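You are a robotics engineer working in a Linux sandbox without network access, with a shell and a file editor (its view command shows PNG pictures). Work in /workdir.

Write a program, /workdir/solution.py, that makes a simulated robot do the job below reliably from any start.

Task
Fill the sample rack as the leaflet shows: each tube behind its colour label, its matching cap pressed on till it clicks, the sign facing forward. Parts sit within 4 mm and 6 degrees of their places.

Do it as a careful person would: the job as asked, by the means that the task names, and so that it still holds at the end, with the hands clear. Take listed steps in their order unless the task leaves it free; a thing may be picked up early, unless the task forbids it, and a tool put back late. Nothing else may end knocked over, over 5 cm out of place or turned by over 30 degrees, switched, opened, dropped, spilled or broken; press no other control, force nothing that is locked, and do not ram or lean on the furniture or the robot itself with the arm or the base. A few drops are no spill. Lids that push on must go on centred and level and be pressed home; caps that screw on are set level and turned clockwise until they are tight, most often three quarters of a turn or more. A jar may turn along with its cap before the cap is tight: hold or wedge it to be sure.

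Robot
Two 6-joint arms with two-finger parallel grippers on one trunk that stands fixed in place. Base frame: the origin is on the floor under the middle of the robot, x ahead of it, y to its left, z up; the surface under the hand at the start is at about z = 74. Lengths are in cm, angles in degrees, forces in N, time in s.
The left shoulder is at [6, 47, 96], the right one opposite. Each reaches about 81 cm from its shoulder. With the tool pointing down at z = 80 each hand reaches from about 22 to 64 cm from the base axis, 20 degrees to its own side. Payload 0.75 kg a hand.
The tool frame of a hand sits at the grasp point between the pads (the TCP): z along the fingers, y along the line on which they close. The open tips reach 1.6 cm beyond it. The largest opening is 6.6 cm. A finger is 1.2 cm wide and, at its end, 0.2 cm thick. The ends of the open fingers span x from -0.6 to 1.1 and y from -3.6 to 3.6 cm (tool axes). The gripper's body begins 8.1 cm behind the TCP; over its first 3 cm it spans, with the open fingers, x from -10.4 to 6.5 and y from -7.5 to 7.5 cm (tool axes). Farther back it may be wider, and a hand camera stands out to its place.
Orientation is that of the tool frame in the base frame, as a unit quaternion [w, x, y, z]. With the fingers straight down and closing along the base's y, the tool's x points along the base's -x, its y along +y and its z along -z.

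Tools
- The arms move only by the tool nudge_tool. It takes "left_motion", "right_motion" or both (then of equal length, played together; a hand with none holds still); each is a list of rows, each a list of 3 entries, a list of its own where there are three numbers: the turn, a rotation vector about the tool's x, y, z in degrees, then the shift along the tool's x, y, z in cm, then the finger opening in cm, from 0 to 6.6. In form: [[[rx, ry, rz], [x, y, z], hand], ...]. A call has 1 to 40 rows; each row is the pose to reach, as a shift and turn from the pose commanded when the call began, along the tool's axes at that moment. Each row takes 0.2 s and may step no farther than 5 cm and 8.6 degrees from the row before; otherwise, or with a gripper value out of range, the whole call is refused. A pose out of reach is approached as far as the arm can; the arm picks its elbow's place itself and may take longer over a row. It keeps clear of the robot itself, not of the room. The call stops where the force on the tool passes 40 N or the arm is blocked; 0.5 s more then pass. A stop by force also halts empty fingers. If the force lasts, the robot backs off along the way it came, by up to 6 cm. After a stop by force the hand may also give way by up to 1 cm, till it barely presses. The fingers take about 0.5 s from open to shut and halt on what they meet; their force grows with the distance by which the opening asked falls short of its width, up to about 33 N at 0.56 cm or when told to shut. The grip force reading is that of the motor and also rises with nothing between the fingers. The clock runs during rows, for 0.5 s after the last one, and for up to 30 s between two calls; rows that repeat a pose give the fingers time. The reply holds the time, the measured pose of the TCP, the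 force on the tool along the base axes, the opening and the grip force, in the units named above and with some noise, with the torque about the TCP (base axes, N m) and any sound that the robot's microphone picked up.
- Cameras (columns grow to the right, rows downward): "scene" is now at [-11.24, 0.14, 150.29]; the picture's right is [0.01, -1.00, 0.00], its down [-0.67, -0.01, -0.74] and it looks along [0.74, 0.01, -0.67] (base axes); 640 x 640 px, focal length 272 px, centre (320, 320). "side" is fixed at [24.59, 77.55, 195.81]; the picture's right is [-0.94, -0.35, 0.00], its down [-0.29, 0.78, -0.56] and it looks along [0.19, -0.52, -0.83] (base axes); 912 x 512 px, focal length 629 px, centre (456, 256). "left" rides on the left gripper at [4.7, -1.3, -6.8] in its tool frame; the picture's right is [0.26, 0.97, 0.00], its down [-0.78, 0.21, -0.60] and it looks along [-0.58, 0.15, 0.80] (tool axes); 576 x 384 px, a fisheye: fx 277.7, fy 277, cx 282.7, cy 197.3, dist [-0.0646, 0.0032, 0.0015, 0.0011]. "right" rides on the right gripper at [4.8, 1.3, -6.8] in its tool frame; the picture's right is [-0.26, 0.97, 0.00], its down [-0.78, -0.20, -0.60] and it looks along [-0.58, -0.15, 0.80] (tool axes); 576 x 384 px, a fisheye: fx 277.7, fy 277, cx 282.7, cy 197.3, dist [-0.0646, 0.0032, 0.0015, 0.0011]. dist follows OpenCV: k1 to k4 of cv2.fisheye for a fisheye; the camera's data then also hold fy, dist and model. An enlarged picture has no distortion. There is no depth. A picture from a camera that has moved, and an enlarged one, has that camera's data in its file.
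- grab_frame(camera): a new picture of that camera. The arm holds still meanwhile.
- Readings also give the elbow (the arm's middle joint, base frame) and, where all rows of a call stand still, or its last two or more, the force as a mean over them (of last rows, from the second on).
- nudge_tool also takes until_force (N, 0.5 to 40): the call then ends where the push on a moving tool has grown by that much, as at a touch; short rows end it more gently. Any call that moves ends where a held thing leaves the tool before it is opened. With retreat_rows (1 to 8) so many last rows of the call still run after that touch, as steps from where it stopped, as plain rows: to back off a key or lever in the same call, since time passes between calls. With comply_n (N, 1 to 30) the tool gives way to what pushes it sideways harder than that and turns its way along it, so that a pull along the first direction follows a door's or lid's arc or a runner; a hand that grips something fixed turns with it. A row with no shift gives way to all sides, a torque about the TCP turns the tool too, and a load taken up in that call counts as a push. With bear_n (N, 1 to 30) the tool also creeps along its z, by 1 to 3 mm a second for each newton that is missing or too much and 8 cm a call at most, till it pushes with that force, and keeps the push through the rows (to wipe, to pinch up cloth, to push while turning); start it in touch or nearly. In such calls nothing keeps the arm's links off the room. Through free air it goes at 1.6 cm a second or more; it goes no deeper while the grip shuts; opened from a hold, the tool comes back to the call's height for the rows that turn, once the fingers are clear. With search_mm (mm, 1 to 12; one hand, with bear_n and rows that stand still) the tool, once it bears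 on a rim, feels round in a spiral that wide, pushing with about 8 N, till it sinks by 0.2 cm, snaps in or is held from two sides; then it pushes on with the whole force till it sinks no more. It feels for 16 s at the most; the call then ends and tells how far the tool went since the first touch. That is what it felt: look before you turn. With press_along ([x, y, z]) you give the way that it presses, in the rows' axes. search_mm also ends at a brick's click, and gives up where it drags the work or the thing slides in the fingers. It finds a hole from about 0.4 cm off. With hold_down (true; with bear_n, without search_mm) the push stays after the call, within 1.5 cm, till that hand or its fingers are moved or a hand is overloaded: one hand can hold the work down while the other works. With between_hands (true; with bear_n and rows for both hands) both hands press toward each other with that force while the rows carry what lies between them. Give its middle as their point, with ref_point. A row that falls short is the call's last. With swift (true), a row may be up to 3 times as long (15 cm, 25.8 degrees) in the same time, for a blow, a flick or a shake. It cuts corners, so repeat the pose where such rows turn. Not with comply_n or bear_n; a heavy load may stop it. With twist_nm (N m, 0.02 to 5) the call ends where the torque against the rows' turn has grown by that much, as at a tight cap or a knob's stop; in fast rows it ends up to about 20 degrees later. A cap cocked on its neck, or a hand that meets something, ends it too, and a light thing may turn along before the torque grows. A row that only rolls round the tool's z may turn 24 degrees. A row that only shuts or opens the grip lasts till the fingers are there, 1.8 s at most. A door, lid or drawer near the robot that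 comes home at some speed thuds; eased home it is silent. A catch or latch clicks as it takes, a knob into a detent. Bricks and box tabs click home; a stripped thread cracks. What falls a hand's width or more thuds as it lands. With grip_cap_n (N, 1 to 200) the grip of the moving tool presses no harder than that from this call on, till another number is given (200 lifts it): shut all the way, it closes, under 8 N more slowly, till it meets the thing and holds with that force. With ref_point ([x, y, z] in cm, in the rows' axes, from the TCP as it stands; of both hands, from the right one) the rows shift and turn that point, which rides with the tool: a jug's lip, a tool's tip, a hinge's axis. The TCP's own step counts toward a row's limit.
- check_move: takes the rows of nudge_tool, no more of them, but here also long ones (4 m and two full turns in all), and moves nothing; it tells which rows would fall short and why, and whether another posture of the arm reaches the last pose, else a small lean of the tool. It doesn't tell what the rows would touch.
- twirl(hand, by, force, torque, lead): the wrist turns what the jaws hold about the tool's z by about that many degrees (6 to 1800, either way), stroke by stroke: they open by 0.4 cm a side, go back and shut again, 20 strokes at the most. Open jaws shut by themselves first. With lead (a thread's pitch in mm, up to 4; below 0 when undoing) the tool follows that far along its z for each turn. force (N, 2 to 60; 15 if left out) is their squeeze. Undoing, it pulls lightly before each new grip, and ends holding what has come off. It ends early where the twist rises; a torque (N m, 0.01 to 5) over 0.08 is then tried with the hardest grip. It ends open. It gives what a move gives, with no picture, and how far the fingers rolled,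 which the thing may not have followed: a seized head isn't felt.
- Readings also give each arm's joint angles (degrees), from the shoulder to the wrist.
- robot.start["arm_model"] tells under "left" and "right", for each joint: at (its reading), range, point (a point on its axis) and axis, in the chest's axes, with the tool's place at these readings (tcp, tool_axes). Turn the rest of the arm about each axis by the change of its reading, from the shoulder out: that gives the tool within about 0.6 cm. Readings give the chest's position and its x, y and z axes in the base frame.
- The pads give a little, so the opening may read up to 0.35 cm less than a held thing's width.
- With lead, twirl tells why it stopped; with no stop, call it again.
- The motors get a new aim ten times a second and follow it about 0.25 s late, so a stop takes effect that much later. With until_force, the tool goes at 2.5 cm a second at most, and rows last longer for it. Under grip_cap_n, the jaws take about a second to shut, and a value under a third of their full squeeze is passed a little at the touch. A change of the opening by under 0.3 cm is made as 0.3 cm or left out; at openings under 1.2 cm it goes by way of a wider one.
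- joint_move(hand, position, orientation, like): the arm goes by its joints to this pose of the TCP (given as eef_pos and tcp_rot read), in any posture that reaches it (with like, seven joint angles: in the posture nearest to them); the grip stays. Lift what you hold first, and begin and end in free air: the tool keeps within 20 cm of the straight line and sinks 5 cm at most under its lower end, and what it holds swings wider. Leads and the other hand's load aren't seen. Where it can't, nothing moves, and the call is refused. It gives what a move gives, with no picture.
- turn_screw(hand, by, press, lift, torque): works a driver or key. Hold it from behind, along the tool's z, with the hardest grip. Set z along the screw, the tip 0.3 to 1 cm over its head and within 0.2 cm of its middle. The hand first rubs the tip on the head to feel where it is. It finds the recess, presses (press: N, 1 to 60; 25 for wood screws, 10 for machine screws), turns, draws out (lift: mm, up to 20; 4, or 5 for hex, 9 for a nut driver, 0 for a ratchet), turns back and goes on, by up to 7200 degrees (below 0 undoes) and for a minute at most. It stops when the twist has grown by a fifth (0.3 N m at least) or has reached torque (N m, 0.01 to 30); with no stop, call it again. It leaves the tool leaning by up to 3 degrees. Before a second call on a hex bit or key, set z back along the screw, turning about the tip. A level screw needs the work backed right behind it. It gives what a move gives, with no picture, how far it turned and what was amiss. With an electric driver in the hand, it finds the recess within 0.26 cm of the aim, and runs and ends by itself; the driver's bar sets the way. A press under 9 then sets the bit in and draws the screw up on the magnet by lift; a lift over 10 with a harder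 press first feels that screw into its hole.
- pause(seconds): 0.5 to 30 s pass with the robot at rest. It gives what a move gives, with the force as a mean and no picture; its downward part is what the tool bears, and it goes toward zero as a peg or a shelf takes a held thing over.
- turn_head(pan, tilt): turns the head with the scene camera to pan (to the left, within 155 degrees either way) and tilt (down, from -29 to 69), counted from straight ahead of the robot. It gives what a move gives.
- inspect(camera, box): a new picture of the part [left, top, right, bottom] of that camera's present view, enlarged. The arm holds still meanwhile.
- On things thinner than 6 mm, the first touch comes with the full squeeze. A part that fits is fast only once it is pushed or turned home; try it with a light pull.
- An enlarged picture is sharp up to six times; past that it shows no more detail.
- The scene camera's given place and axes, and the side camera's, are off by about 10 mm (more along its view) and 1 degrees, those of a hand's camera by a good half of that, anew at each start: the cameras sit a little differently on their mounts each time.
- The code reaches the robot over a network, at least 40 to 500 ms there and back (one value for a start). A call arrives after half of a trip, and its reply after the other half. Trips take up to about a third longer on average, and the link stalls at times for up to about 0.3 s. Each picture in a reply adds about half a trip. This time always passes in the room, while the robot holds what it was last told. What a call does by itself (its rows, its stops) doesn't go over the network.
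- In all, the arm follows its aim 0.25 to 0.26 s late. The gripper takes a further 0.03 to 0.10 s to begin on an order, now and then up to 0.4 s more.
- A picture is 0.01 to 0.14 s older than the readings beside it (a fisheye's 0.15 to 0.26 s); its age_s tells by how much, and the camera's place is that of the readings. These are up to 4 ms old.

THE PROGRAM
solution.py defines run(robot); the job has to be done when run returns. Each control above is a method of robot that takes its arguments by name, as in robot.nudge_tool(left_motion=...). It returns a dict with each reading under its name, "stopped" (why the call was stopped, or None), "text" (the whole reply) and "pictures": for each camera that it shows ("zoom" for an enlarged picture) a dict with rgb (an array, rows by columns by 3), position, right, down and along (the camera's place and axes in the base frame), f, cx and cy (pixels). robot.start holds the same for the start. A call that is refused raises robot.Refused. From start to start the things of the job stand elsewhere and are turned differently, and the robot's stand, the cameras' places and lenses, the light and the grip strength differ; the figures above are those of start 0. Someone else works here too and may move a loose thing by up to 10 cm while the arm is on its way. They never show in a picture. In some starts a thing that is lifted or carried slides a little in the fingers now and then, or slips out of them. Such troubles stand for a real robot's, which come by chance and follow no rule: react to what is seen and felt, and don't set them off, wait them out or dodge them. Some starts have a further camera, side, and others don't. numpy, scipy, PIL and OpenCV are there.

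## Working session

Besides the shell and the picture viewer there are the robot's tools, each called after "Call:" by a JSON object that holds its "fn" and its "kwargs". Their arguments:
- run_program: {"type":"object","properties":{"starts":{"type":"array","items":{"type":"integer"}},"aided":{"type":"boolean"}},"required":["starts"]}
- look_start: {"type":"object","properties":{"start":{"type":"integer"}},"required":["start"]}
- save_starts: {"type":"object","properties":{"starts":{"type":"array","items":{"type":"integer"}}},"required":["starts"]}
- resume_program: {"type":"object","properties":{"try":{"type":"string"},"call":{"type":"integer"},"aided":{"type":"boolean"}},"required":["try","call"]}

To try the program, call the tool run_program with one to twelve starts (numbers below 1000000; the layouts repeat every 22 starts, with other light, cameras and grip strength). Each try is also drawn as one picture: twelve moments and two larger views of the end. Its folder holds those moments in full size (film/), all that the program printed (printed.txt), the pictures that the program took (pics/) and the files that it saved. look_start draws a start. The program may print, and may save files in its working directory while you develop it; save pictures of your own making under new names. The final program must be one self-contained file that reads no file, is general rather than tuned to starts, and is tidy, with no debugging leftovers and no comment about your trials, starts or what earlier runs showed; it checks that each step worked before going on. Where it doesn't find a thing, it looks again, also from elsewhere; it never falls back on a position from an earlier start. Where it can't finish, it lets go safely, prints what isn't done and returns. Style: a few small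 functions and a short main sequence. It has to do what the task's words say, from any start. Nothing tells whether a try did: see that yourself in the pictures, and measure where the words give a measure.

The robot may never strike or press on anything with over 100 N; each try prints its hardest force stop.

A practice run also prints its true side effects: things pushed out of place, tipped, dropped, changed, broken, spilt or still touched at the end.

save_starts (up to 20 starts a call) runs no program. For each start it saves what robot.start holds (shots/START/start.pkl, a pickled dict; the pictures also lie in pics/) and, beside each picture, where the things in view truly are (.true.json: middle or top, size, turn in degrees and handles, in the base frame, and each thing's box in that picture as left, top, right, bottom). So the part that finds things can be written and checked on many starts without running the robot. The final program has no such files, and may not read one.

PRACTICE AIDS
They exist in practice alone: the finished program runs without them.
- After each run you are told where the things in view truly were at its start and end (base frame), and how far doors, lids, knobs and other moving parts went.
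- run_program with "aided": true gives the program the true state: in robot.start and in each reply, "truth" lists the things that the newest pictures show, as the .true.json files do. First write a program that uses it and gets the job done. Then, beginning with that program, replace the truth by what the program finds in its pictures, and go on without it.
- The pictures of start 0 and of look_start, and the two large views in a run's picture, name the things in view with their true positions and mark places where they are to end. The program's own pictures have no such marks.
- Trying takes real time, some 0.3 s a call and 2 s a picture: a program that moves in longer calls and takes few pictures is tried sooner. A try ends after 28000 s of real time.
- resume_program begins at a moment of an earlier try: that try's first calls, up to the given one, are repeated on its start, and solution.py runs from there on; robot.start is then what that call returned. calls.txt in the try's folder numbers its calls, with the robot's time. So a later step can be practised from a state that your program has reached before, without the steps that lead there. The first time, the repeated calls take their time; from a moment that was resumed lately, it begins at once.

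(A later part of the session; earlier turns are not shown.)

```bash
cd /workdir && cat src/g_bench.py src/h_plan.py
```

```text
# ---------------------------------------------------------------- the bench

SPOTS = np.array([(x, y, TABLE) for x in np.arange(20, 78, 0.7) for y in np.arange(-62, 62.1, 0.7)])
LOOKOUTS = [(36, 36), (36, 14), (52, 32), (28, 50), (44, 4)]


class Bench:
    """The robot, what it knows of the things on the table, and its ways of looking again."""

    def __init__(self, robot):
        self.hands, self.head = [Hand(robot, "left"), Hand(robot, "right")], Head(robot)
        self.rack = Thing("rack", RACK_BLOCKS)
        self.sign = Thing("sign", [[(-10, -0.25, 0), (10, 0.25, 9.5)]])
        self.foot = Thing("sign's foot", [[(-5, -2, -0.5), (5, 2, 1.5)]])
        self.tubes, self.caps = ([Part(colour, kind) for colour in COLOURS] for kind in SHAPES)
        self.stations, self.views, self.keep_free = [], [], np.empty((0, 3))

    def things(self, *without):
        """The things whose place is known and that no hand holds."""
        absent = [*without, *(hand.load for hand in self.hands)]
        return [thing for thing in [self.rack, self.sign, self.foot, *self.tubes, *self.caps]
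                if thing.pose is not None and thing not in absent]

    def loose(self, parts):
        return [part for part in parts if not part.done and all(part is not hand.load for hand in self.hands)]

    def set_rack(self, pose):
        for part in self.tubes + self.caps:
            if part.done:
                part.pose = pose @ inverse(self.rack.pose) @ part.pose
        self.rack.pose = pose

    def raised(self, hand, pose):
        """A pose lifted till the hand and its load clear everything on the table."""
        points = hand.points(hand.opening)
        if hand.load:
            points = np.vstack([points, apply(hand.hold, hand.load.hull())])
        top = max([TABLE + 12] + [apply(thing.pose, thing.hull())[:, 2].max() for thing in self.things()])
        return hand.drawn_in(shift(max(top + 2.5 - apply(pose, points)[:, 2].min(), 0) * Z) @ pose)

    def rise(self, hand):
        above = self.raised(hand, hand.pose)
        if above[2, 3] > hand.pose[2, 3] + 0.5:
            heights = np.linspace(0, above[2, 3] - hand.pose[2, 3], 7)[1:]
            hand.follow([hand.solve(hand.drawn_in(shift(height * Z) @ hand.pose)) for height in heights])

    def go_above(self, hand, pose):
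        self.rise(hand)
        hand.travel(self.raised(hand, pose))

    def park(self, *hands):
        for hand in hands or self.hands:
            home = frame(leaning(0, 0), [28, 47 * hand.sign, 106])
            if norm(hand.pose[:3, 3] - home[:3, 3]) > 3:
                self.go_above(hand, home)

    def overviews(self):
        """Views of the table from the head, then from more and more places of the hands."""
        self.park()
        for y in (0, 32, -32):
            yield self.head.look(np.array([47, y, 77]), 34)
        for (x, y), hand in itertools.product(LOOKOUTS, self.hands):
            place = np.array([x, hand.sign * y, 102])
            self.go_above(hand, frame(leaning(bearing(place - hand.shoulder), 20), place))
            view = hand.look(FINGERS)
            self.park()
            yield view

    def find_rack(self, view):
        pose, support = (None, 0) if self.rack.pose is None else fit([view], rack_outline, self.rack.pose, ON_TABLE)[:2]
        if support < 0.5:
            pose, support = search_table(view, rack_outline, np.array([48, 0, TABLE]), (22, 24), range(0, 360, 8))
        if support > 0.45:
            self.set_rack(pose)
        return support > 0.45

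    def find_sign(self, view):
        pose, support = (None, 0) if self.sign.pose is None else fit([view], sign_outline, self.sign.pose, ON_TABLE)[:2]
        if support < 0.5:
            centre = np.array([62, 28, TABLE + 0.5])
            pose, support = search_table(view, sign_outline, centre, (22, 30), range(-170, -9, 8))
        if support > 0.5:
            self.sign.pose = self.foot.pose = pose
        return support > 0.5

    def find_parts(self, views):
        """Places every loose part where these views show it, or where it was if they can't tell."""
        for parts in filter(None, (self.loose(self.tubes), self.loose(self.caps))):
            pixels = [probes(view, parts[0], SPOTS + parts[0].height / 2 * Z, Z) for view in views]
            for part in parts:
                alike = [apply(thing.pose, thing.hull()) for thing in self.things(part)
                         if thing in (self.rack, self.foot, self.tubes[part.layer])]
                score = sum(evidence(view, part, spots, alike) for view, spots in zip(views, pixels))
                if part.pose is not None:
                    score += 0.5 * np.exp(-(norm(SPOTS - part.pose[:3, 3]) / 1.5) ** 2)
                part.pose = shift(SPOTS[score.argmax()]) if score.max() > 0.4 else None
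                part.score = score.max()

    def survey(self):
        """Looks till the rack, the sign and all loose parts are found."""
        self.views, rack, sign = [], False, False
        for view in self.overviews():
            self.views.append(view)
            rack = rack or self.find_rack(view)
            sign = sign or len(self.views) > 1 and self.find_sign(view)
            if rack and sign and len(self.views) > 2:
                self.find_parts(self.views[1:])
                if all(part.pose is not None for part in self.tubes + self.caps):
                    return
        missing = [part.name for part in self.tubes + self.caps if part.pose is None]
        raise Mishap("could not find the " + ("rack" if not rack else "sign" if not sign else ", ".join(missing)))

    def calibrate(self, count):
        """Sets the arms' joint offsets and the head camera's pose from views of the rack where it stands."""
        if not any(self.find_rack(view) for view in self.overviews()):
            raise Mishap("could not find the rack")
        rack, station = self.rack.pose, len(self.stations)
        self.stations.append(rack)
        for hand in self.hands:
            for pose in hand.viewpoints(rack[:3, 3] + 5 * Z, count):
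                self.go_above(hand, pose)
                hand.sight(rack, station)
            self.park()
        self.stations = calibrate(self.hands, self.stations)
        self.head.adjust(self.head.look(rack[:3, 3] + 5 * Z, 24), rack, self.stations[-1])
        self.set_rack(self.stations[-1])


# ---------------------------------------------------------------- choosing how to take things

GRIPS = {"tube": (8.0, (0.2, 0, 0.3)), "cap": (1.0, (0.3, 0, 0.95))}
OPEN, RELEASE, ROOM = 5.4, 4.4, 0.8
TILTS = {22: 0, 30: 0.3, 14: 0.4, 38: 0.8, 46: 1.5, 4: 1.5}


def strain(hand, poses, opening, things):
    """What speaks against working at these poses: near joint limits, a twisted wrist, little room."""
    margin = min(hand.margin(pose) for pose in poses)
    if margin < 4:
        return np.inf
    points = np.vstack([apply(pose, hand.points(opening)) for pose in poses])
    room = min([thing.distance(points).min() for thing in things] + [9])
    if room < ROOM or points[:, 2].min() < TABLE + 0.1:
        return np.inf
    twisted = norm(hand.solve(poses[0])[[3, 5]] / [60, 90])
    return twisted ** 2 + (max(28 - margin, 0) / 12) ** 2 + max(2.4 - room, 0) ** 2


def best_turn(hand, place, hold, opening, things):
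    """The least strain with which a part that is held so can stand at a place, and the tool's pose for it."""
    poses = [place @ frame(turn(Z, spin)) @ inverse(hold) for spin in range(0, 360, 10)]
    strains = [strain(hand, [pose, shift(6 * Z) @ pose], opening, things) for pose in poses]
    return min(strains), poses[np.argmin(strains)]


def hold_for(part, tilt):
    """A part's pose in the tool frame when the fingers take it at this tilt to its axis."""
    height, point = GRIPS[part.kind]
    return shift(point) @ inverse(frame(leaning(0, tilt), height * Z))


def choose_grasp(bench, part, places, things):
    """The hand and the tool's pose with which to take a part to that hand's place, or None."""
    best, choice = np.inf, None
    for (tilt, cost), (hand, place) in itertools.product(TILTS.items(), zip(bench.hands, places)):
        if cost < best:
            hold = hold_for(part, tilt)
            taking, grasp = best_turn(hand, part.pose, hold, OPEN, things)
            if cost + taking < best:
                total = cost + taking + best_turn(hand, place, hold, RELEASE, things)[0]
                if total < best:
                    best, choice = total, (hand, grasp)
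    return choice


def free_place(bench, hand, part):
    """A bare place on the hand's side of the table, far from everything else."""
    spots = SPOTS[(abs(SPOTS[:, 0] - 42) < 13) & (abs(hand.sign * SPOTS[:, 1] - 37) < 15)]
    spots = spots[norm((spots - hand.shoulder)[:, :2]) > 29]
    room = np.min([thing.distance(spots + Z) for thing in bench.things(part)], 0)
    for point in bench.keep_free:
        room = np.minimum(room, norm((spots - point)[:, :2]) - 1)
    bare = np.max([sample(blur(view.layers[BARE], 8), view.pixels(spots)) * view.sees(spots) for view in bench.views], 0)
    return shift(spots[np.argmax(np.minimum(room, 12) + 10 * bare - 0.05 * norm(spots - [38, 30 * hand.sign, TABLE]))])
```

```bash
cd /workdir && cat src/i_parts.py src/j_rack.py src/z_main.py
```

```text
# ---------------------------------------------------------------- tubes and caps

def locate(view, part):
    """Sets a part's place on the table from a close view."""
    level = frame(part.pose[:3, :3].T)
    guess = align(view, part.outline, part.pose, level, [0, 0, 0, span(1.5, 0.25), span(1.5, 0.25), 0], 3)[1]
    pose, support, _ = fit([view], part.outline, guess, [0, 0, 0, 1, 1, 0], level)
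    trace('locate', part, pose, support)
    if support < 0.4:
        raise Mishap(f"the {part.name} is not where it was")
    part.pose = pose


def check_hold(hand):
    """Measures anew how a part sits in the fingers."""
    part, view = hand.load, hand.look()
    if abs(hand.width - 2 * part.radius + 0.15) > 0.3:
        raise Mishap(f"the {part.name} is not in the fingers")
    pose, support, _ = fit([view], part.outline, hand.pose @ hand.hold, [0.3, 5, 0, 0.5, 0.03, 0.5], inverse(hand.hold))
    trace('hold', hand, pose, support)
    return view


def pick(bench, hand, part, grasp):
    aside = shift(-part.pose[:3, 3]) @ grasp
    hand.opening = OPEN
    bench.go_above(hand, grasp)
    view, expected = hand.look(), part.pose
    bench.find_parts([view])
    if part.pose is None or norm(part.pose[:3, 3] - expected[:3, 3]) > 2.5:
        raise Mishap(f"the {part.name} has been moved")
    for height in (3.5, 0):
        locate(view, part)
        grasp = shift(part.pose[:3, 3]) @ aside
        hand.move(shift(height * Z) @ grasp, 1.5)
        view = hand.look() if height else None
    hand.settle(grasp)
    hand.grip(0)
    hand.load = part
    locate(hand.look(), part)
    hand.hold = inverse(hand.pose) @ part.pose
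    check_hold(hand)
    bench.rise(hand)


def release(bench, hand):
    part = hand.load
    hand.relax()
    part.pose = shift((hand.pose @ hand.hold)[:3, 3])
    hand.grip(RELEASE)
    hand.load = None
    bench.rise(hand)


def carry(bench, hand, place, height, things):
    """Brings the held part to a height above a place; gives the tool's pose at the place and a view from above."""
    cost, pose = best_turn(hand, place, hand.hold, RELEASE, things)
    if cost == np.inf:
        raise Mishap(f"there is no room to set the {hand.load.name} down")
    bench.go_above(hand, pose)
    hand.move(shift(height * Z) @ pose)
    return pose, check_hold(hand)


def set_down(bench, hand):
    part, place = hand.load, free_place(bench, hand, hand.load)
    pose, _ = carry(bench, hand, place, 3, bench.things())
    hand.move(shift(0.5 * Z) @ pose, 1.5)
    hand.settle(shift(0.5 * Z) @ pose, hand.hold[:3, 3], within=0.25)
    hand.move(shift(-0.25 * Z) @ pose, 0.25, free=False)
    release(bench, hand)
    part.pose[2, 3] = TABLE


def take(bench, part, places=None, depth=0):
    """Picks a part up so that it can be set at one of two places, one for each hand; first makes room for that."""
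    things = bench.things(part, bench.tubes[part.layer] if bench.tubes[part.layer].done else None)
    choice = choose_grasp(bench, part, places or [free_place(bench, hand, part) for hand in bench.hands], things)
    if choice:
        bench.park(*[hand for hand in bench.hands if hand is not choice[0]])
        pick(bench, choice[0], part, choice[1])
        return choice[0]
    others = bench.loose([other for other in bench.tubes + bench.caps if other is not part])
    if depth > 3 or not (places or others):
        raise Mishap(f"the {part.name} is out of reach")
    blocker = part if places else min(others, key=lambda other: other.distance(apply(part.pose, part.hull(2))).min() - other.height)
    set_down(bench, take(bench, blocker, None, depth + 1))
    return take(bench, part, places, depth + 1)


def tilt_in(hand, seat, side, depth):
    """Hooks the held part's edge in (side -1) or over (side 1) a rim, rights it, and gives how deep it then went."""
    lean = -hand.sign * np.array([12, 12, 12, 0, 0])
    aside = -hand.sign * side * np.array([0.45, 0.45, -0.5, -0.5, 0])
    heights = np.array([0.9, -0.4, -0.5, -0.7, -depth])
    keys = [seat @ frame(turn(X, -a), [0, y, z]) for a, y, z in zip(lean, aside, heights)]
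    tool = inverse(hand.hold)
    hand.move(shift(1.5 * Z) @ keys[0] @ tool)
    hand.move(keys[0] @ tool, 1)
    hand.settle(keys[0] @ tool, hand.hold[:3, 3])
    trace('hover', hand, seat)
    path = []
    for start, end in zip(keys, keys[1:]):
        count = int(max(norm((end - start)[:3, 3]) / 0.25, angle(start[:3, 2], end[:3, 2]) / 2)) + 1
        path += [hand.solve(between(start, end, (i + 1) / count) @ tool) for i in range(count)]
    hand.follow(path, free=False)
    trace('in', hand, seat)
    return seat[2, 3] - (hand.pose @ hand.hold)[2, 3]


def find_seat(bench, hand, part, rim):
    """Carries a part over a point of the rack, and gives that point's pose as seen from there, x away from the hand."""
    things = bench.things(bench.tubes[part.layer])
    _, view = carry(bench, hand, shift(apply(bench.rack.pose, rim) - HOLE_DEPTH * Z * (part.kind == "tube")), 7, things)
    rack, support, _ = fit([view], rack_outline, bench.rack.pose, [0.5, 0.5, 2, 1, 1, 0.3], reaches=(16, 10, 6, 4, 3, 2))
    trace('rack', rack, support)
    if support < 0.4:
        raise Mishap("the rack is not where it was")
    hand.hold = hand.hold @ frame(turn(Z, bearing(hand.hold[2, :3])))
    return frame(turn(Z, bearing((hand.pose @ hand.hold)[:3, 0])), apply(rack, rim))


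def place_tube(bench, tube, hole):
    bottom = hole - HOLE_DEPTH * Z
    hand = take(bench, tube, [shift(apply(bench.rack.pose, bottom))] * 2)
    for _ in range(3):
        seat = find_seat(bench, hand, tube, hole)
        if tilt_in(hand, seat, -1, HOLE_DEPTH) > HOLE_DEPTH - 0.7:
            release(bench, hand)
            tube.pose, tube.done = shift(apply(bench.rack.pose, bottom)), True
            return
    raise Mishap(f"the {tube.name} does not go into its hole")


def press_home(hand, seat):
    """Presses the held cap straight down till it snaps."""
    goal = frame(seat[:3, :3], [*(hand.pose @ hand.hold)[:2, 3], seat[2, 3] - 1.4]) @ inverse(hand.hold)
    for _ in range(10):
        reply = hand.push(goal)
        trace('press', hand, seat)
        if "snap" in reply["text"] or reply["stopped"]:
            break
    return "snap" in reply["text"]


def place_cap(bench, cap, hole):
    rim = hole + (bench.tubes[0].height - HOLE_DEPTH) * Z
    hand = take(bench, cap, [shift(apply(bench.rack.pose, rim - 1.1 * Z))] * 2)
    for _ in range(3):
        seat = find_seat(bench, hand, cap, rim)
        if tilt_in(hand, seat, 1, 1.1) > 0.45 and press_home(hand, seat):
            release(bench, hand)
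            cap.pose, cap.done = shift(apply(bench.rack.pose, rim - 1.1 * Z)), True
            return
    raise Mishap(f"the {cap.name} does not snap on")


# ---------------------------------------------------------------- bringing the rack within reach of both arms

RACK_GOAL = frame(turn(Z, -90), [35.5, -1.5, TABLE])
FRICTION_CENTRE, GYRATION = 1.5j, 15.0
PIN = np.array([0.4, 0, -0.05])
FENCE = np.array([(x, y, TABLE) for x in (19, 70, 74, 78) for y in span(40, 4)])


def flat(points):
    """Points of the table's plane as complex numbers."""
    return points[..., 0] + 1j * points[..., 1]


def dragged(centre, heading, hole, way, length):
    """The rack's centre and heading after a finger in one of its holes has gone a length along a way."""
    lever = heading * (hole - FRICTION_CENTRE)
    before = np.angle(lever / way)
    after = 2 * np.arctan(np.tan(before / 2) * np.exp(-abs(lever) * length / (GYRATION ** 2 + abs(lever) ** 2)))
    turned = heading * np.exp(1j * (after - before))
    return centre + heading * hole + way * length - turned * hole, turned


def gaps(centre, heading, points):
    local = (flat(points) - centre[..., None]) / heading[..., None]
    return np.maximum(abs(local.real) - 15, abs(local.imag) - 7.3)


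def astray(centre, heading):
    return abs(centre - flat(RACK_GOAL[:3, 3])) + 20 * abs(np.angle(heading / flat(RACK_GOAL[:3, 0])))


def rack_at(centre, heading):
    return frame(turn(Z, np.angle(heading, deg=True)), [centre.real, centre.imag, TABLE])


def pins_for(bench, hole):
    """The tool's poses, in the rack's frame, with shut fingers in a hole and the rest of the hand clear."""
    pins, points = [], bench.hands[0].points(0)
    filled = [bench.rack] + [part for part in bench.tubes + bench.caps if part.done]
    for tilt, spin in itertools.product((0, 8, 16, 24), range(0, 360, 15)):
        pin = frame(leaning(spin, tilt), hole) @ shift(-PIN)
        bulk = apply(bench.rack.pose @ pin, points[points[:, 2] < -1.6])
        pins += [pin] * int(min(thing.distance(bulk).min() for thing in filled) > 0.6)
    return np.array(pins).reshape(-1, 4, 4)


def plan_strokes(bench, pins):
    """A beam search for few strokes that take the rack to its goal: each is a hand, a hole and the rack's poses."""
    compass, lengths = np.exp(1j * np.radians(range(0, 360, 15))), np.r_[0:4, 4:21:2]
    leans = np.array([(flat(-HAND * choice[:, :3, 2])[:, None] / compass).real.max(0, initial=-99) for choice in pins])
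    holes, shoulders = flat(HOLES)[:, None, None], flat(np.array([hand.shoulder for hand in bench.hands]))
    fence = np.vstack([FENCE, apply(bench.sign.pose, bench.sign.hull(2.5))[::2], apply(bench.foot.pose, bench.foot.hull())])
    parts = np.array([part.pose[:3, 3] for part in bench.tubes + bench.caps if not part.done]).reshape(-1, 3)
    centres, headings = flat(bench.rack.pose[None, :3, 3]), flat(bench.rack.pose[None, :3, 0])
    least = np.minimum(gaps(centres, headings, fence)[0] - 0.7, 3)
    plans, costs, moved = [[]], np.zeros(1), gaps(flat(RACK_GOAL[None, :3, 3]), flat(RACK_GOAL[None, :3, 0]), parts) < 6
    for count in range(1, 8):
        centre, heading = dragged(centres[:, None, None, None], headings[:, None, None, None], holes, compass[:, None], lengths)
        toward = (shoulders[:, None, None, None, None] - centre) / heading - holes
        reach = abs(toward) - leans[np.arange(8)[:, None, None], np.int32(np.round(np.angle(toward, deg=True) / 15))]
        allowed = np.logical_and.accumulate((reach < 58) & (gaps(centre, heading, fence) > least).all(-1), -1)
        swept = np.logical_or.accumulate(gaps(centre, heading, parts) < 5, 3) | moved[:, None, None, None]
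        cost = costs[:, None, None, None] + 0.05 * lengths + 0.5 * np.maximum.accumulate(reach - 54, -1).clip(0)
        rank = np.where(allowed & (lengths > 0), cost + 1.5 * swept.sum(-1) + astray(centre, heading), np.inf)
        order = np.unravel_index(np.argsort(rank, None)[:min(np.isfinite(rank).sum(), 4000)], rank.shape)
        cells = np.round(centre[order[1:]] / 3) + 100 * np.round(np.angle(heading[order[1:]]) * 6)
        best = tuple(index[np.sort(np.unique(cells, return_index=True)[1])[:24]] for index in order)
        plans = [plans[b] + [(h, k, list(map(rack_at, centre[b, k, w, :n + 1], heading[b, k, w, :n + 1])))]
                 for h, b, k, w, n in zip(*best)]
        centres, headings, costs, moved = centre[best[1:]], heading[best[1:]], cost[best], swept[best[1:]]
        if not plans or astray(centres, headings).min() < 1.5:
            break
    return plans and plans[np.argmax(astray(centres, headings) < 1.5)]


def choose_stroke(bench):
    """The hand, the tool's pose in the rack's frame and the rack's poses for the next stroke."""
    pins = [pins_for(bench, hole) for hole in HOLES]
    while strokes := plan_strokes(bench, pins):
        index, hole, poses = strokes[0]
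        hand, covered = bench.hands[index], lattice([(-15, -7.3, 0), (15, 7.3, 0)], 5)
        bench.keep_free = np.vstack([apply(pose, covered) for *_, way in strokes for pose in way[::2]])
        for end in range(len(poses), 1, -1):
            costs = [strain(hand, [poses[0] @ pin, poses[end - 1] @ pin], 0, [bench.sign]) + (angle(pin[:3, 2], -Z) / 20) ** 2
                     for pin in pins[hole]]
            if min(costs) < np.inf:
                return hand, pins[hole][np.argmin(costs)], poses[:end]
        pins[hole] = pins[hole][:0]
    raise Mishap("the rack cannot be drawn within reach")


def drag(bench, hand, pin, poses):
    """Sets the shut fingers into a hole and draws the rack through some poses."""
    bench.park(*[other for other in bench.hands if other is not hand])
    hand.opening = 0
    bench.go_above(hand, poses[0] @ pin)
    hand.move(shift(5 * Z) @ poses[0] @ pin)
    rack, support, _ = fit([hand.look()], rack_outline, poses[0], [0.5, 0.5, 2, 1, 1, 0.3], reaches=(16, 10, 6, 4, 3, 2))
    trace('rack', rack, support)
    if support < 0.4:
        raise Mishap("the rack is not where it was")
    path = [shift(apply(rack @ pin, PIN) - apply(poses[0] @ pin, PIN)) @ pose @ pin for pose in poses]
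    hand.move(shift(2.2 * Z) @ path[0], 1)
    hand.settle(shift(2.2 * Z) @ path[0], within=0.2)
    hand.move(path[0], 0.5, free=False)
    lack = hand.pose[2, 3] - path[0][2, 3]
    trace('pin', hand, path[0])
    if lack > 0.8:
        raise Mishap("the fingers missed the rack's hole")
    for pose in path[1:] + path[-1:]:
        if hand.push(shift(max(lack, 0) * Z) @ pose)["stopped"]:
            break
        trace('pin', hand, pose)
    hand.relax()
    bench.set_rack(poses[-1])
    bench.rise(hand)


def stroke(bench):
    """Sets aside a part that is in the rack's way, or else draws the rack one stroke toward its goal."""
    hand, pin, poses = choose_stroke(bench)
    sweep = np.vstack([apply(pose, bench.rack.hull(2)) for pose in poses])
    bulk = np.vstack([apply(pose @ pin, hand.points(0)) for pose in poses])
    for part in bench.loose(bench.tubes + bench.caps):
        room = part.distance(sweep).min()
        if room < min(3.5, bench.rack.distance(apply(part.pose, part.hull())).min() - 0.5) or part.distance(bulk).min() < 2:
            return set_down(bench, take(bench, part))
    drag(bench, hand, pin, poses)


def rack_in_place(bench):
    return astray(flat(bench.rack.pose[:3, 3]), flat(bench.rack.pose[:3, 0])) < 3


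# ---------------------------------------------------------------- the job

def recover(bench):
    """Sets down what is still held, and lifts the hands clear."""
    for hand in bench.hands:
        if hand.load:
            hand.relax()
            try:
                if hand.width > 1:
                    bench.rise(hand)
                    set_down(bench, hand)
            except Mishap as trouble:
                print(trouble)
            hand.grip(RELEASE)
            hand.load = None
        bench.rise(hand)


def insist(bench, step, *arguments):
    """Does a step; after a mishap it looks at everything again and starts that step anew."""
    for _ in range(6):
        try:
            trace('step', step, arguments)
            return step(bench, *arguments)
        except Mishap as trouble:
            print(trouble)
            recover(bench)
    raise Mishap("gave up after repeated mishaps")


def bring_rack(bench):
    for _ in range(40):
        bench.survey()
        trace('survey', bench)
        if rack_in_place(bench):
            return
        stroke(bench)
    raise Mishap("the rack does not come within reach")


def prepare(bench):
    for hand in bench.hands:
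        hand.anchor()
    bench.park()
    for hand in bench.hands:
        hand.find_mount()
    bench.calibrate(8)


def fill(bench, part, hole):
    bring_rack(bench)
    (place_tube if part.kind == "tube" else place_cap)(bench, part, hole)


def run(robot):
    bench = Bench(robot)
    try:
        insist(bench, prepare)
        insist(bench, bring_rack)
        insist(bench, Bench.calibrate, 6)
        for row in (range(4), range(4, 8)):
            for parts in (bench.tubes, bench.caps):
                for index in row:
                    insist(bench, fill, parts[index], HOLES[index])
        bench.survey()
    except Mishap as trouble:
        print("Not finished:", trouble)
```

```bash
cd /workdir && cat dev/dbg.py dev/tr.py dev/off.py dev/e9.py dev/exlib.py; cat p6.py; cat p7.py; ls; ls runs | tail -20; nproc; free -g
```

```text
# ---- development only
import pickle, builtins, warnings, time, traceback
warnings.simplefilter('ignore')
np.set_printoptions(precision=2,suppress=True,linewidth=220)
_F=open('out.txt','w'); LOG=[]; KEEP=False
def say(*a): builtins.print(*a,file=_F); _F.flush()
class Spy:
    def __init__(s,robot):
        s._r=robot; s.start=robot.start; s.Refused=robot.Refused; s.n=0; s.truth={}; s._keep('start',{},robot.start)
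    def _keep(s,name,kw,r):
        d={k:v for k,v in r.items() if k not in('pictures',)}
        d['call']=name; d['n']=s.n; d['kw']={k:v for k,v in kw.items() if 'motion' not in k}
        d['pictures']={c:{**p,'rgb':cv2.imencode('.png',p['rgb'][...,::-1])[1]} if KEEP else {k:v for k,v in p.items() if k!='rgb'} for c,p in r.get('pictures',{}).items()}
        s.truth.update({t['name']:t for t in r.get('truth',[])})
        LOG.append(d); s.last=r
    def __getattr__(s,name):
        def f(**kw):
            r=getattr(s._r,name)(**kw); s.n+=1; s._keep(name,kw,r); return r
        return f
def save(): pickle.dump(LOG,open('log.pkl','wb'))
def extra(r):
    known=('time_s','left_','right_','chest','head','left joints','right joints')
    return ' | '.join(l for l in r['text'].split('\n') if not l.startswith(known))
def show(a,tag,goal=None):
    r=a.reply; e=''
    if goal is not None:
        d=untwist(a.pose@inverse(goal)); e=f'err {a.pose[:3,3]-goal[:3,3]} {d[:3]}'
    say(f"#{a.robot.n} {r['time_s']:.1f} {tag} {a.side[0]}",a.pose[:3,3],e,'u',a.aim-a.joints,'f',np.array(r[a.side+'_ft_force']),'w',a.width,r['stopped'] or '',extra(r))
KNOWN={34.0:0}
CAL={19:([1.23,0.59,-0.2,-4.16,0.26,-0.73],[-0.88,-0.02,-0.54,2.69,0.08,-0.53]),11:([1.54,-0.16,0.36,-3.45,-2.8,-0.15],[-0.58,-0.15,0.04,1.61,-0.08,-0.7]),7:([-0.95,-0.15,-0.44,2.46,0.38,0.16],[-1.18,-0.19,0.46,2.95,-0.29,1.13])}
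def setup(robot):
    robot=Spy(robot); A=Arm(robot,'left'),Arm(robot,'right')
    x=robot.truth['sample rack']['centre'][0]; n={53.7:19,56.2:11,54.4:7}[x]
    for a,c in zip(A,CAL[n]):
        a.offset=np.array(c); a.anchor(); a.travel(frame(leaning(0,0),[30,45*a.sign,105]))
    robot.grab_frame(camera='scene')
    return robot,A
def tr(robot,name):
    t=robot.truth[name]; return t['centre'],t.get('tilt'),t['foot_top_z'],t['yaw']
def rack_pose(robot):
    t=robot.truth['sample rack']; return frame(turn(Z,t['yaw']),[*t['centre'][:2],74])
def zoom(robot,a,box=(90,0,490,240)): return robot.inspect(camera=a.side,box=list(box))
def about(p,R): return shift(p)@frame(R)@shift(-np.array(p))
def scene_zoom(robot,H,h):
    v=robot.start['pictures']['scene']; d=np.array(H)-v['position']; w=[v['cx']+v['f']*d@v['right']/(d@v['along']),v['cy']+v['f']*d@v['down']/(d@v['along'])]
    return robot.inspect(camera='scene',box=[int(w[0]-h),int(w[1]-h),int(w[0]+h),int(w[1]+h)])
_view_init=View.__init__
def _logged_init(self,picture,pose,white=None,hand=None,opening=0):
    _view_init(self,picture,pose,white,hand,opening); self.n=LOG[-1]['n']; LOG[-1]['view']=(pose,self.white,hand,opening)
View.__init__=_logged_init
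ROBOT=None
def print(*a): say('!!',f'#{ROBOT.n}',*a); builtins.print(*a) if 'Not' in str(a[0]) else None
def tname(p):
    if p.name=='sign': return 'header sign'
    c,k=p.name.split(); return f'{c} button tube' if k=='tube' else f'{c} tube cap'
def tpose(t): return frame(turn(Z,t['yaw']),[*t['centre'][:2],t['foot_top_z'][0]])
def f2(v): return '['+' '.join(f'{x:.2f}' for x in np.ravel(v))+']'
def true_rel(hand,seat):
    """the held part's true foot relative to the true hole, in the seat's axes"""
    T=ROBOT.truth; t=T.get(tname(hand.load))
    if not t: return ''
    H=apply(tpose(T['sample rack']),HOLES[hand.load.layer]+(6.9*Z if hand.load.kind=='cap' else 0))
    c=np.array(t['centre']); foot=c-(hand.pose@hand.hold)[:3,2]*hand.load.height/2
    return 'true '+f2(seat[:3,:3].T@(foot-H))+f" tilt {t.get('tilt')}"
def trace(tag,*a):
    R=ROBOT; head=f'#{R.n} {tag}'; T=R.truth
    if tag=='step': say(f'#{R.n} ==',a[0].__name__,*[x.name for x in a[1] if hasattr(x,'name')])
    elif tag=='survey':
        b=a[0]; K=tpose(T['sample rack']) if 'sample rack' in T else b.rack.pose; bad=[]
        for p in b.tubes+b.caps:
            t=T.get(tname(p))
            if t and (norm(p.pose[:2,3]-t['centre'][:2])>2 or (t.get('tilt') or 0)>5): bad.append(f"{p.name} {f2(p.pose[:3,3])} true {t['centre']} tilt {t.get('tilt')}")
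        say(head,len(b.views),'rack',f2(b.rack.pose[:2,3]),f'{bearing(b.rack.pose[:3,0]):.1f}','true',f2(K[:2,3]),f'{bearing(K[:3,0]):.0f}',*bad)
    elif tag=='locate':
        p,pose,s=a; t=T.get(tname(p)); LOG[-1]['note']=('locate',p.name,pose)
        say(head,p.name,f2(pose[:2,3]),'moved',f2(pose[:2,3]-p.pose[:2,3]),f'sup {s:.2f}','vs true '+f2(pose[:2,3]-t['centre'][:2]) if t else '')
    elif tag=='hold':
        h,pose,s=a[:3]; LOG[-1]['note']=('hold',h.load.name,h.hold,pose); t=T.get(tname(h.load)); P=h.pose@h.hold; d=untwist(inverse(h.pose)@pose@inverse(h.hold))
        say(head,h.side[0],h.load.name,f'tilt {angle(h.hold[:3,2],-Z):.0f} w {h.width}','fit',f2(d[[1,3,5]]),f'sup {s:.2f}','true-mine '+f2(h.pose[:3,:3].T@(t['centre']-apply(P,h.load.height/2*Z)))+f" tilt {t.get('tilt')} vs {angle(P[:3,2],Z):.0f}" if t else '')
    elif tag=='rack': LOG[-1]['note']=('rack',a[0]); say(head,f2(a[0][:3,3]),f'yaw {bearing(a[0][:3,0]):.1f} lean {angle(a[0][:3,2],Z):.1f} sup {a[1]:.2f}')
    elif tag in('hover','in','press'):
        h,seat=a; P=inverse(seat)@h.pose@h.hold
        say(head,f2(P[:3,3]),f'lean {angle(P[:3,2],Z):.0f}',true_rel(h,seat),h.reply[h.side+'_ft_force'],(h.reply['stopped'] or '')[:70],extra(h.reply)[:60])
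    elif tag=='pin':
        h,goal=a; t=T.get('sample rack',{}); say(head,h.side[0],f'tilt {angle(goal[:3,2],-Z):.0f}',f2(h.pose[:3,3]-goal[:3,3]),h.reply[h.side+'_ft_force'],t.get('centre'),t.get('yaw'),t.get('tilt'),(h.reply['stopped'] or '')[:70])
    else: say(head,*[f2(x) if isinstance(x,np.ndarray) else x for x in a])
_run=run
def run(robot):
    global ROBOT
    ROBOT=Spy(robot)
    try: _run(ROBOT)
    except Exception: say(traceback.format_exc()); builtins.print('CRASH')
    save()
import sys,pickle,types,glob,json,time,warnings; sys.path.insert(0,'/workdir/dev'); warnings.simplefilter('ignore')
from layouts import layout
exec(''.join(open(f).read() for f in sorted(glob.glob('/workdir/src/*.py'))))
np.set_printoptions(precision=2,suppress=True,linewidth=220)
_r=types.SimpleNamespace(start=pickle.load(open('/workdir/shots/0/start.pkl','rb')))
L,R=Arm(_r,'left'),Arm(_r,'right')
def about(p,R): return shift(p)@frame(R)@shift(-np.array(p))
def load(run,rgb=True):
    """log entries that have a picture (after the start), with rgb and the last readings"""
    run=run if '/' in run else '/workdir/runs/'+run
    log=pickle.load(open(run+'/log.pkl','rb')); files=[f for f in sorted(glob.glob(run+'/pics/*.png'),key=lambda f:int(f.split('/')[-1].split('_')[0])) if '/000_' not in f]
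    out=[]; last=log[0]; truth={}
    for e in log:
        if 'left_eef_pos' in e: last=e
        truth={**truth,**{t['name']:t for t in e.get('truth',[])}}
        if e['n'] and e['pictures']:
            f=files[len(out)]; p=dict(next(iter(e['pictures'].values()))); p['rgb']=cv2.imread(f)[...,::-1] if rgb else None
            out.append(dict(pic=p,camera=e['kw'].get('camera'),call=e['call'],box=e['kw'].get('box'),reply=last,truth=truth,n=e['n'],file=f,view=e.get('view'),note=e.get('note')))
    return log,out
def tpose(t): return frame(turn(Z,t['yaw']),[*t['centre'][:2],t['foot_top_z'][0]])
def sketch(v,outline,pose,k=1,col=(0,255,0),im=None):
    if im is None: im=cv2.resize(np.uint8(np.clip(v.rgb[...,::-1]*190,0,255)),None,fx=k,fy=k)
    for u in v.trace(outline,pose,0)[1]: cv2.circle(im,tuple(np.round(((u+.5)*k-.5)*8).astype(int)),6,col,-1,cv2.LINE_AA,3)
    return im
def tile(ims,cols,w,f='/workdir/v/m.png'):
    ims=[cv2.resize(i,(w,w*i.shape[0]//i.shape[1]),interpolation=cv2.INTER_AREA) for i in ims]; ims+=[ims[0]*0]*(-len(ims)%cols)
    cv2.imwrite(f,np.vstack([np.hstack(ims[i:i+cols]) for i in range(0,len(ims),cols)]))
def V(p):
    if p['pic']['rgb'] is None: p['pic']['rgb']=cv2.imread(p['file'])[...,::-1]
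    return View(p['pic'],*p['view'])
def trace(*a): pass
class FakeRobot:
    start=_r.start
    def turn_head(s,**k): pass
    def grab_frame(s,**k): return {'pictures':{'scene':None}}
def fake_bench(n):
    b=Bench(FakeRobot()); d=layout(n); b.rack.pose=tpose(d['sample rack']); b.sign.pose=b.foot.pose=tpose(d['header sign'])
    for p in b.tubes+b.caps:
        c,k=p.name.split(); t=d.get(f'{c} button tube' if k=='tube' else f'{c} tube cap')
        p.pose=shift([*t['centre'][:2],74]) if t else shift([33,50*(1 if c=='orange' else -1),74])
    b.views=[types.SimpleNamespace(layers={BARE:np.ones((9,9),np.float32)},pixels=lambda p:p[:,:2]*0,sees=lambda p:1)]
    return b
def part(name): return Part(*name.split())
def crop(im,v,P,k,half):
    c=((v.pixels(P)+.5)*k).astype(int); im=cv2.copyMakeBorder(im,half,half,half,half,cv2.BORDER_CONSTANT); return im[max(c[1],0):,max(c[0],0):][:2*half,:2*half]
def at(run,n,cache={}):
    if run not in cache: cache[run]=load(run,False)[1]
    return next(p for p in cache[run] if p['n']==n)
def plan(L,S):
    def tool(al,be,lean,w,flip,x):
        top=apply(about([0,-2,0],turn(X,al)),[x,.25,10])
        return S@frame(turn(X,be)@turn(Y,180-lean),top)@shift([0,-w/2,1.3])@frame(turn(Z,flip))@shift([-.2,0,0])
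    best=None
    for flip in (0,180):
      for lean in (12,):
        for x in (0,3,6):
          al=next((a for a in range(0,60) if L.margin(tool(a,a,lean,.5,flip,x))>0 and L.margin(tool(a,a,lean,.5,flip,x)@shift([0,0,-4]))>0),None)
          be=next((b for b in range(0,65) if L.margin(tool(0,b,lean/3,6,flip,x))>0 and L.margin(shift([0,0,5])@tool(0,b,lean/3,6,flip,x)@shift([0,0,-4]))>0),None)
          if al is not None and be is not None and (best is None or al<best[0]): best=al,be,flip,lean,x
    return tool,best
def run(robot):
    robot,(L,R)=setup(robot); name='header sign'
    t=robot.truth[name]; S=frame(turn(Z,t['yaw']),[*t['centre'][:2],74])
    def state(tag): show(L,tag); say('    ',tr(robot,name))
    tool,(al,be,flip,lean,x)=plan(L,S); say(al,be,flip,lean,x); l0=lean/3
    def look(): zoom(robot,L,(90,40,490,380)); scene_zoom(robot,t['centre'],45)
    G=tool(0,be,l0,6,flip,x); L.opening=6.6; L.travel(shift([-8,0,14])@G); L.move(shift([0,0,1])@G@shift([0,0,-5])); L.move(G,1); state('at'); look(); say(L.joints)
    for k,w in ((1/3,4.8),(2/3,3.2),(1,1.8)):
        L.opening=w; L.move(tool(al*k,be+(al-be)*k,l0+(lean-l0)*k,w,flip,x),.7); state('tip'); say(L.joints)
    look(); L.opening=0; L.move(tool(al,al,lean,.5,flip,x)); L.grip(0); state('shut'); look()
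    up=S[:3,:3]@turn(X,al)@Z; P=L.pose
    for i in (1.5,3,5): L.move(shift(up*i)@P,.7,False); state('lift')
    look()
    G=frame(turn(Z,-90)@turn(Y,180-lean)@turn(Z,flip),[42,45,100]); L.move(shift([-10,0,6])@L.pose); L.travel(G); state('near'); robot.grab_frame(camera='left'); scene_zoom(robot,[42,45,95],60); scene_zoom(robot,t['centre'],45)
    if al<5:
        L.move(shift([0,0,-16.2])@G); L.grip(5); L.move(G); L.grip(0)
        G=S@frame(turn(X,45)@turn(Y,180),[0,-3.5,2]); L.travel(shift([0,0,14])@G); L.move(shift([0,0,0])@G); L.move(shift(S[:3,1]*9)@G,1,False); state('pushed'); L.move(shift([-5,0,15])@L.pose)
    save()
import numpy as np, pickle, cv2
from scipy.spatial.transform import Rotation as Rot
np.set_printoptions(precision=2,suppress=True,linewidth=200)
LOG=[]
import builtins
_F=open('out.txt','w')
def print(*a):
    builtins.print(*a,file=_F); _F.flush()
def tool_rot(az,tilt,roll=0):
    """fingers lean by tilt toward azimuth az"""
    return (Rot.from_euler('z',az,degrees=True)*Rot.from_euler('y',180-tilt,degrees=True)*Rot.from_euler('z',roll,degrees=True)).as_matrix()
def quat(q): return Rot.from_quat([q[1],q[2],q[3],q[0]]).as_matrix()
def rv(R): return np.degrees(Rot.from_matrix(R).as_rotvec())
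def keep(r,tag):
    d={k:v for k,v in r.items() if k!='pictures'}
    d['tag']=tag
    d['pictures']={c:{k:(cv2.imencode('.png',v[...,::-1])[1] if k=='rgb' else v) for k,v in p.items()} for c,p in r.get('pictures',{}).items()}
    LOG.append(d); return r
def save(): pickle.dump(LOG,open('log.pkl','wb'))
class Arm:
    def __init__(s,robot,side):
        s.robot,s.side=robot,side; s.read(robot.start); s.cp,s.cR=s.p.copy(),s.R.copy(); s.grip=min(6.6,s.w)
        s.sh=np.array([6,47 if side=='left' else -47,96.])
    def read(s,r):
        s.r=r; s.p=np.array(r[s.side+'_eef_pos']); s.R=quat(r[s.side+'_tcp_rot']); s.f=np.array(r[s.side+'_ft_force']); s.w=r[s.side+'_gripper_width']; s.q=np.array(r[s.side+'_joint angles']); s.gf=r[s.side+'_grip_force']
    def az(s,p): return np.degrees(np.arctan2(p[1]-s.sh[1],p[0]-s.sh[0]))
    def rows(s,p,R,step=4,grip=None,hold=0,turn=8):
        d=s.cR.T@(np.array(p)-s.cp); w=rv(s.cR.T@R)
        n=int(max(1,np.ceil(np.linalg.norm(d)/step),np.ceil(np.linalg.norm(w)/turn)))
        if grip is not None: s.grip=grip
        rows=[[list(map(float,w*(i+1)/n)),list(map(float,d*(i+1)/n)),s.grip] for i in range(n)]
        return rows+[rows[-1]]*hold
    def go(s,p=None,R=None,step=4,grip=None,hold=0,tag='',quiet=False,**kw):
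        p=s.cp if p is None else np.array(p,float); R=s.cR if R is None else R
        rows=s.rows(p,R,step,grip,hold)
        r=s.robot.nudge_tool(**{s.side+'_motion':rows},**kw); s.read(r); keep(r,tag); LOG[-1]['cmd']=(s.side,p.copy(),R.copy())
        s.cp,s.cR=p.copy(),R.copy()
        if r['stopped']: s.cp=s.p.copy()
        if not quiet: s.show(tag)
        return r
    def show(s,tag=''):
        r=s.r
        known=('time_s','left_','right_','chest','head','left joints','right joints')
        extra=[l for l in r['text'].split('\n') if not l.startswith(known)]
        print(f"{r['time_s']:.1f} {tag} {s.side[0]} p",s.p,'err',s.p-s.cp,rv(s.R@s.cR.T),'f',s.f,'w',s.w,s.gf,'q',s.q[[0,1,3,4,5,6]],r['stopped'] or '',extra or '')
    def settle(s,p,R,n=2,tag='settle'):
        for i in range(n): s.go(s.cp+np.array(p)-s.p,R@s.R.T@s.cR,tag=tag)
def truth(r): return {t['name']:t for t in r.get('truth',[])}
import warnings; warnings.simplefilter('ignore')
def _goq(s,q,grip=None,hold=0,tag='',step=4.5,**kw):
    sg=1 if s.side=='left' else -1
    q0=ik(s.cp,s.cR,sg,s.q[[0,1,3,4,5,6]])
    if grip is not None: s.grip=grip
    for n in range(1,41):
        P=[fk(q0+(q-q0)*i/n,sg) for i in range(n+1)]
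        if all(np.linalg.norm(a[0]-b[0])<step and np.linalg.norm(rv(a[1].T@b[1]))<8 for a,b in zip(P,P[1:])): break
    rows=[[list(map(float,rv(s.cR.T@R))),list(map(float,s.cR.T@(p-s.cp))),s.grip] for p,R in P[1:]]
    rows=(rows+[rows[-1]]*hold)[:40]
    r=s.robot.nudge_tool(**{s.side+'_motion':rows},**kw); s.read(r); keep(r,tag); LOG[-1]['cmd']=(s.side,*P[-1]); LOG[-1]['qc']=q.copy()
    s.cp,s.cR=P[-1]; s.show(tag); return r
Arm.goq=_goq
exec(open('dev/off.py').read())
rng=np.random.default_rng(0)
def pick(bench,hand,part,grasp): hand.load=part; hand.hold=inverse(grasp)@part.pose; O.append(f"{part.name[:3]}{part.kind[0]}{hand.side[0]}{angle(grasp[:3,2],-Z):.0f}")
def set_down(bench,hand): p=hand.load; p.pose=free_place(bench,hand,p); hand.load=None; O[-1]+='>aside'
def drag(bench,hand,pin,poses):
    global GYRATION
    hole=flat(apply(pin,PIN)); a,b=flat(apply(poses[0]@pin,PIN)),flat(apply(poses[-1]@pin,PIN))
    GYRATION=G; c,h=dragged(flat(poses[0][:3,3]),flat(poses[0][:3,0]),hole,(b-a)/abs(b-a),abs(b-a)+rng.normal(0,.4)); GYRATION=15
    bench.set_rack(frame(turn(Z,np.angle(h,deg=True)),[c.real,c.imag,74])); O.append(f"[{hand.side[0]}{angle(pin[:3,2],-Z):.0f} {abs(b-a):.0f}cm {c.real:.0f},{c.imag:.0f},{np.angle(h,deg=True):.0f}]")
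Bench.park=lambda *a:None
for n in map(int,sys.argv[1:]):
    b=fake_bench(n); O=[]; G=rng.uniform(12,18); t=time.time()
    try:
        for i in range(25):
            if rack_in_place(b): break
            stroke(b)
        if n not in (1,4): raise Mishap("-")
        O.append('\n   ')
        for row in (slice(0,4),slice(4,8)):
            for parts,dz in ((b.tubes,-2.6),(b.caps,5.8)):
                for p,hole in zip(parts[row],HOLES[row]):
                    P=shift(apply(b.rack.pose,hole+dz*Z)); h=take(b,p,[P]*2); h.load=None; p.pose=P; p.done=True
    except Mishap as e: O.append('FAIL '+str(e))
    print(n,f'{time.time()-t:.0f}s',' '.join(O),flush=True)
exec(open('dev/off.py').read())
ims=[]
for run,n in (('021_start11',494),('021_start11',280),('021_start11',232),('021_start0',319),('021_start7',204),('021_start7',434),('021_start7',442),('021_start11',249),('021_start11',297),('021_start0',62)):
    p=at(run,n); v=V(p); note=p['note']
    if note[0]=='rack':
        nm={434:'blue',442:'blue',249:'green',297:'green'}[n]+' tube'; pose=v.hand@hold_for(part(nm),14 if n==297 else 22)
    else: nm,pose=note[1],note[-1]
    P=part(nm); k=4 if n in(494,280,232) else 2.2
    ims.append(crop(sketch(v,P.outline,pose,k,(0,0,255)),v,apply(pose,6*Z),k,240))
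    lay=cv2.resize(np.uint8(np.dstack([v.layers[P.layer]]*3)*255),None,fx=k,fy=k); ims.append(crop(lay,v,apply(pose,6*Z),k,240))
ims=[i[:,100:380] for i in ims]
tile(ims,8,240)
__pycache__
a1.py
a2.py
a3.py
a4.py
a5.py
a6.py
a7.py
all_truth.txt
b1.py
b2.py
b3.py
b4.py
b5.py
b6.py
cal.pkl
cal2.pkl
col.pkl
dev
fing.pkl
geo.py
geo2.py
m1.py
m10.py
m11.py
m2.py
m3.py
m4.py
m5.py
m6.py
m7.py
m8.py
m9.py
mk.sh
mont.py
obs.pkl
obs2.pkl
p0.py
p1.py
p2.py
p3.py
p4.py
p5.py
p6.py
p7.py
p8.py
pics
runs
shots
solution.py
src
start0
v
018_start19
019_start0
019_start1
019_start10
019_start13
019_start16
019_start17
019_start20
019_start4
019_start5
019_start9
020_start1
020_start14
020_start2
020_start3
020_start6
020_start8
021_start0
021_start11
021_start7
2
               total        used        free      shared  buff/cache   available
Mem:               3           0           3           0           0           3
Swap:              0           0           0
```

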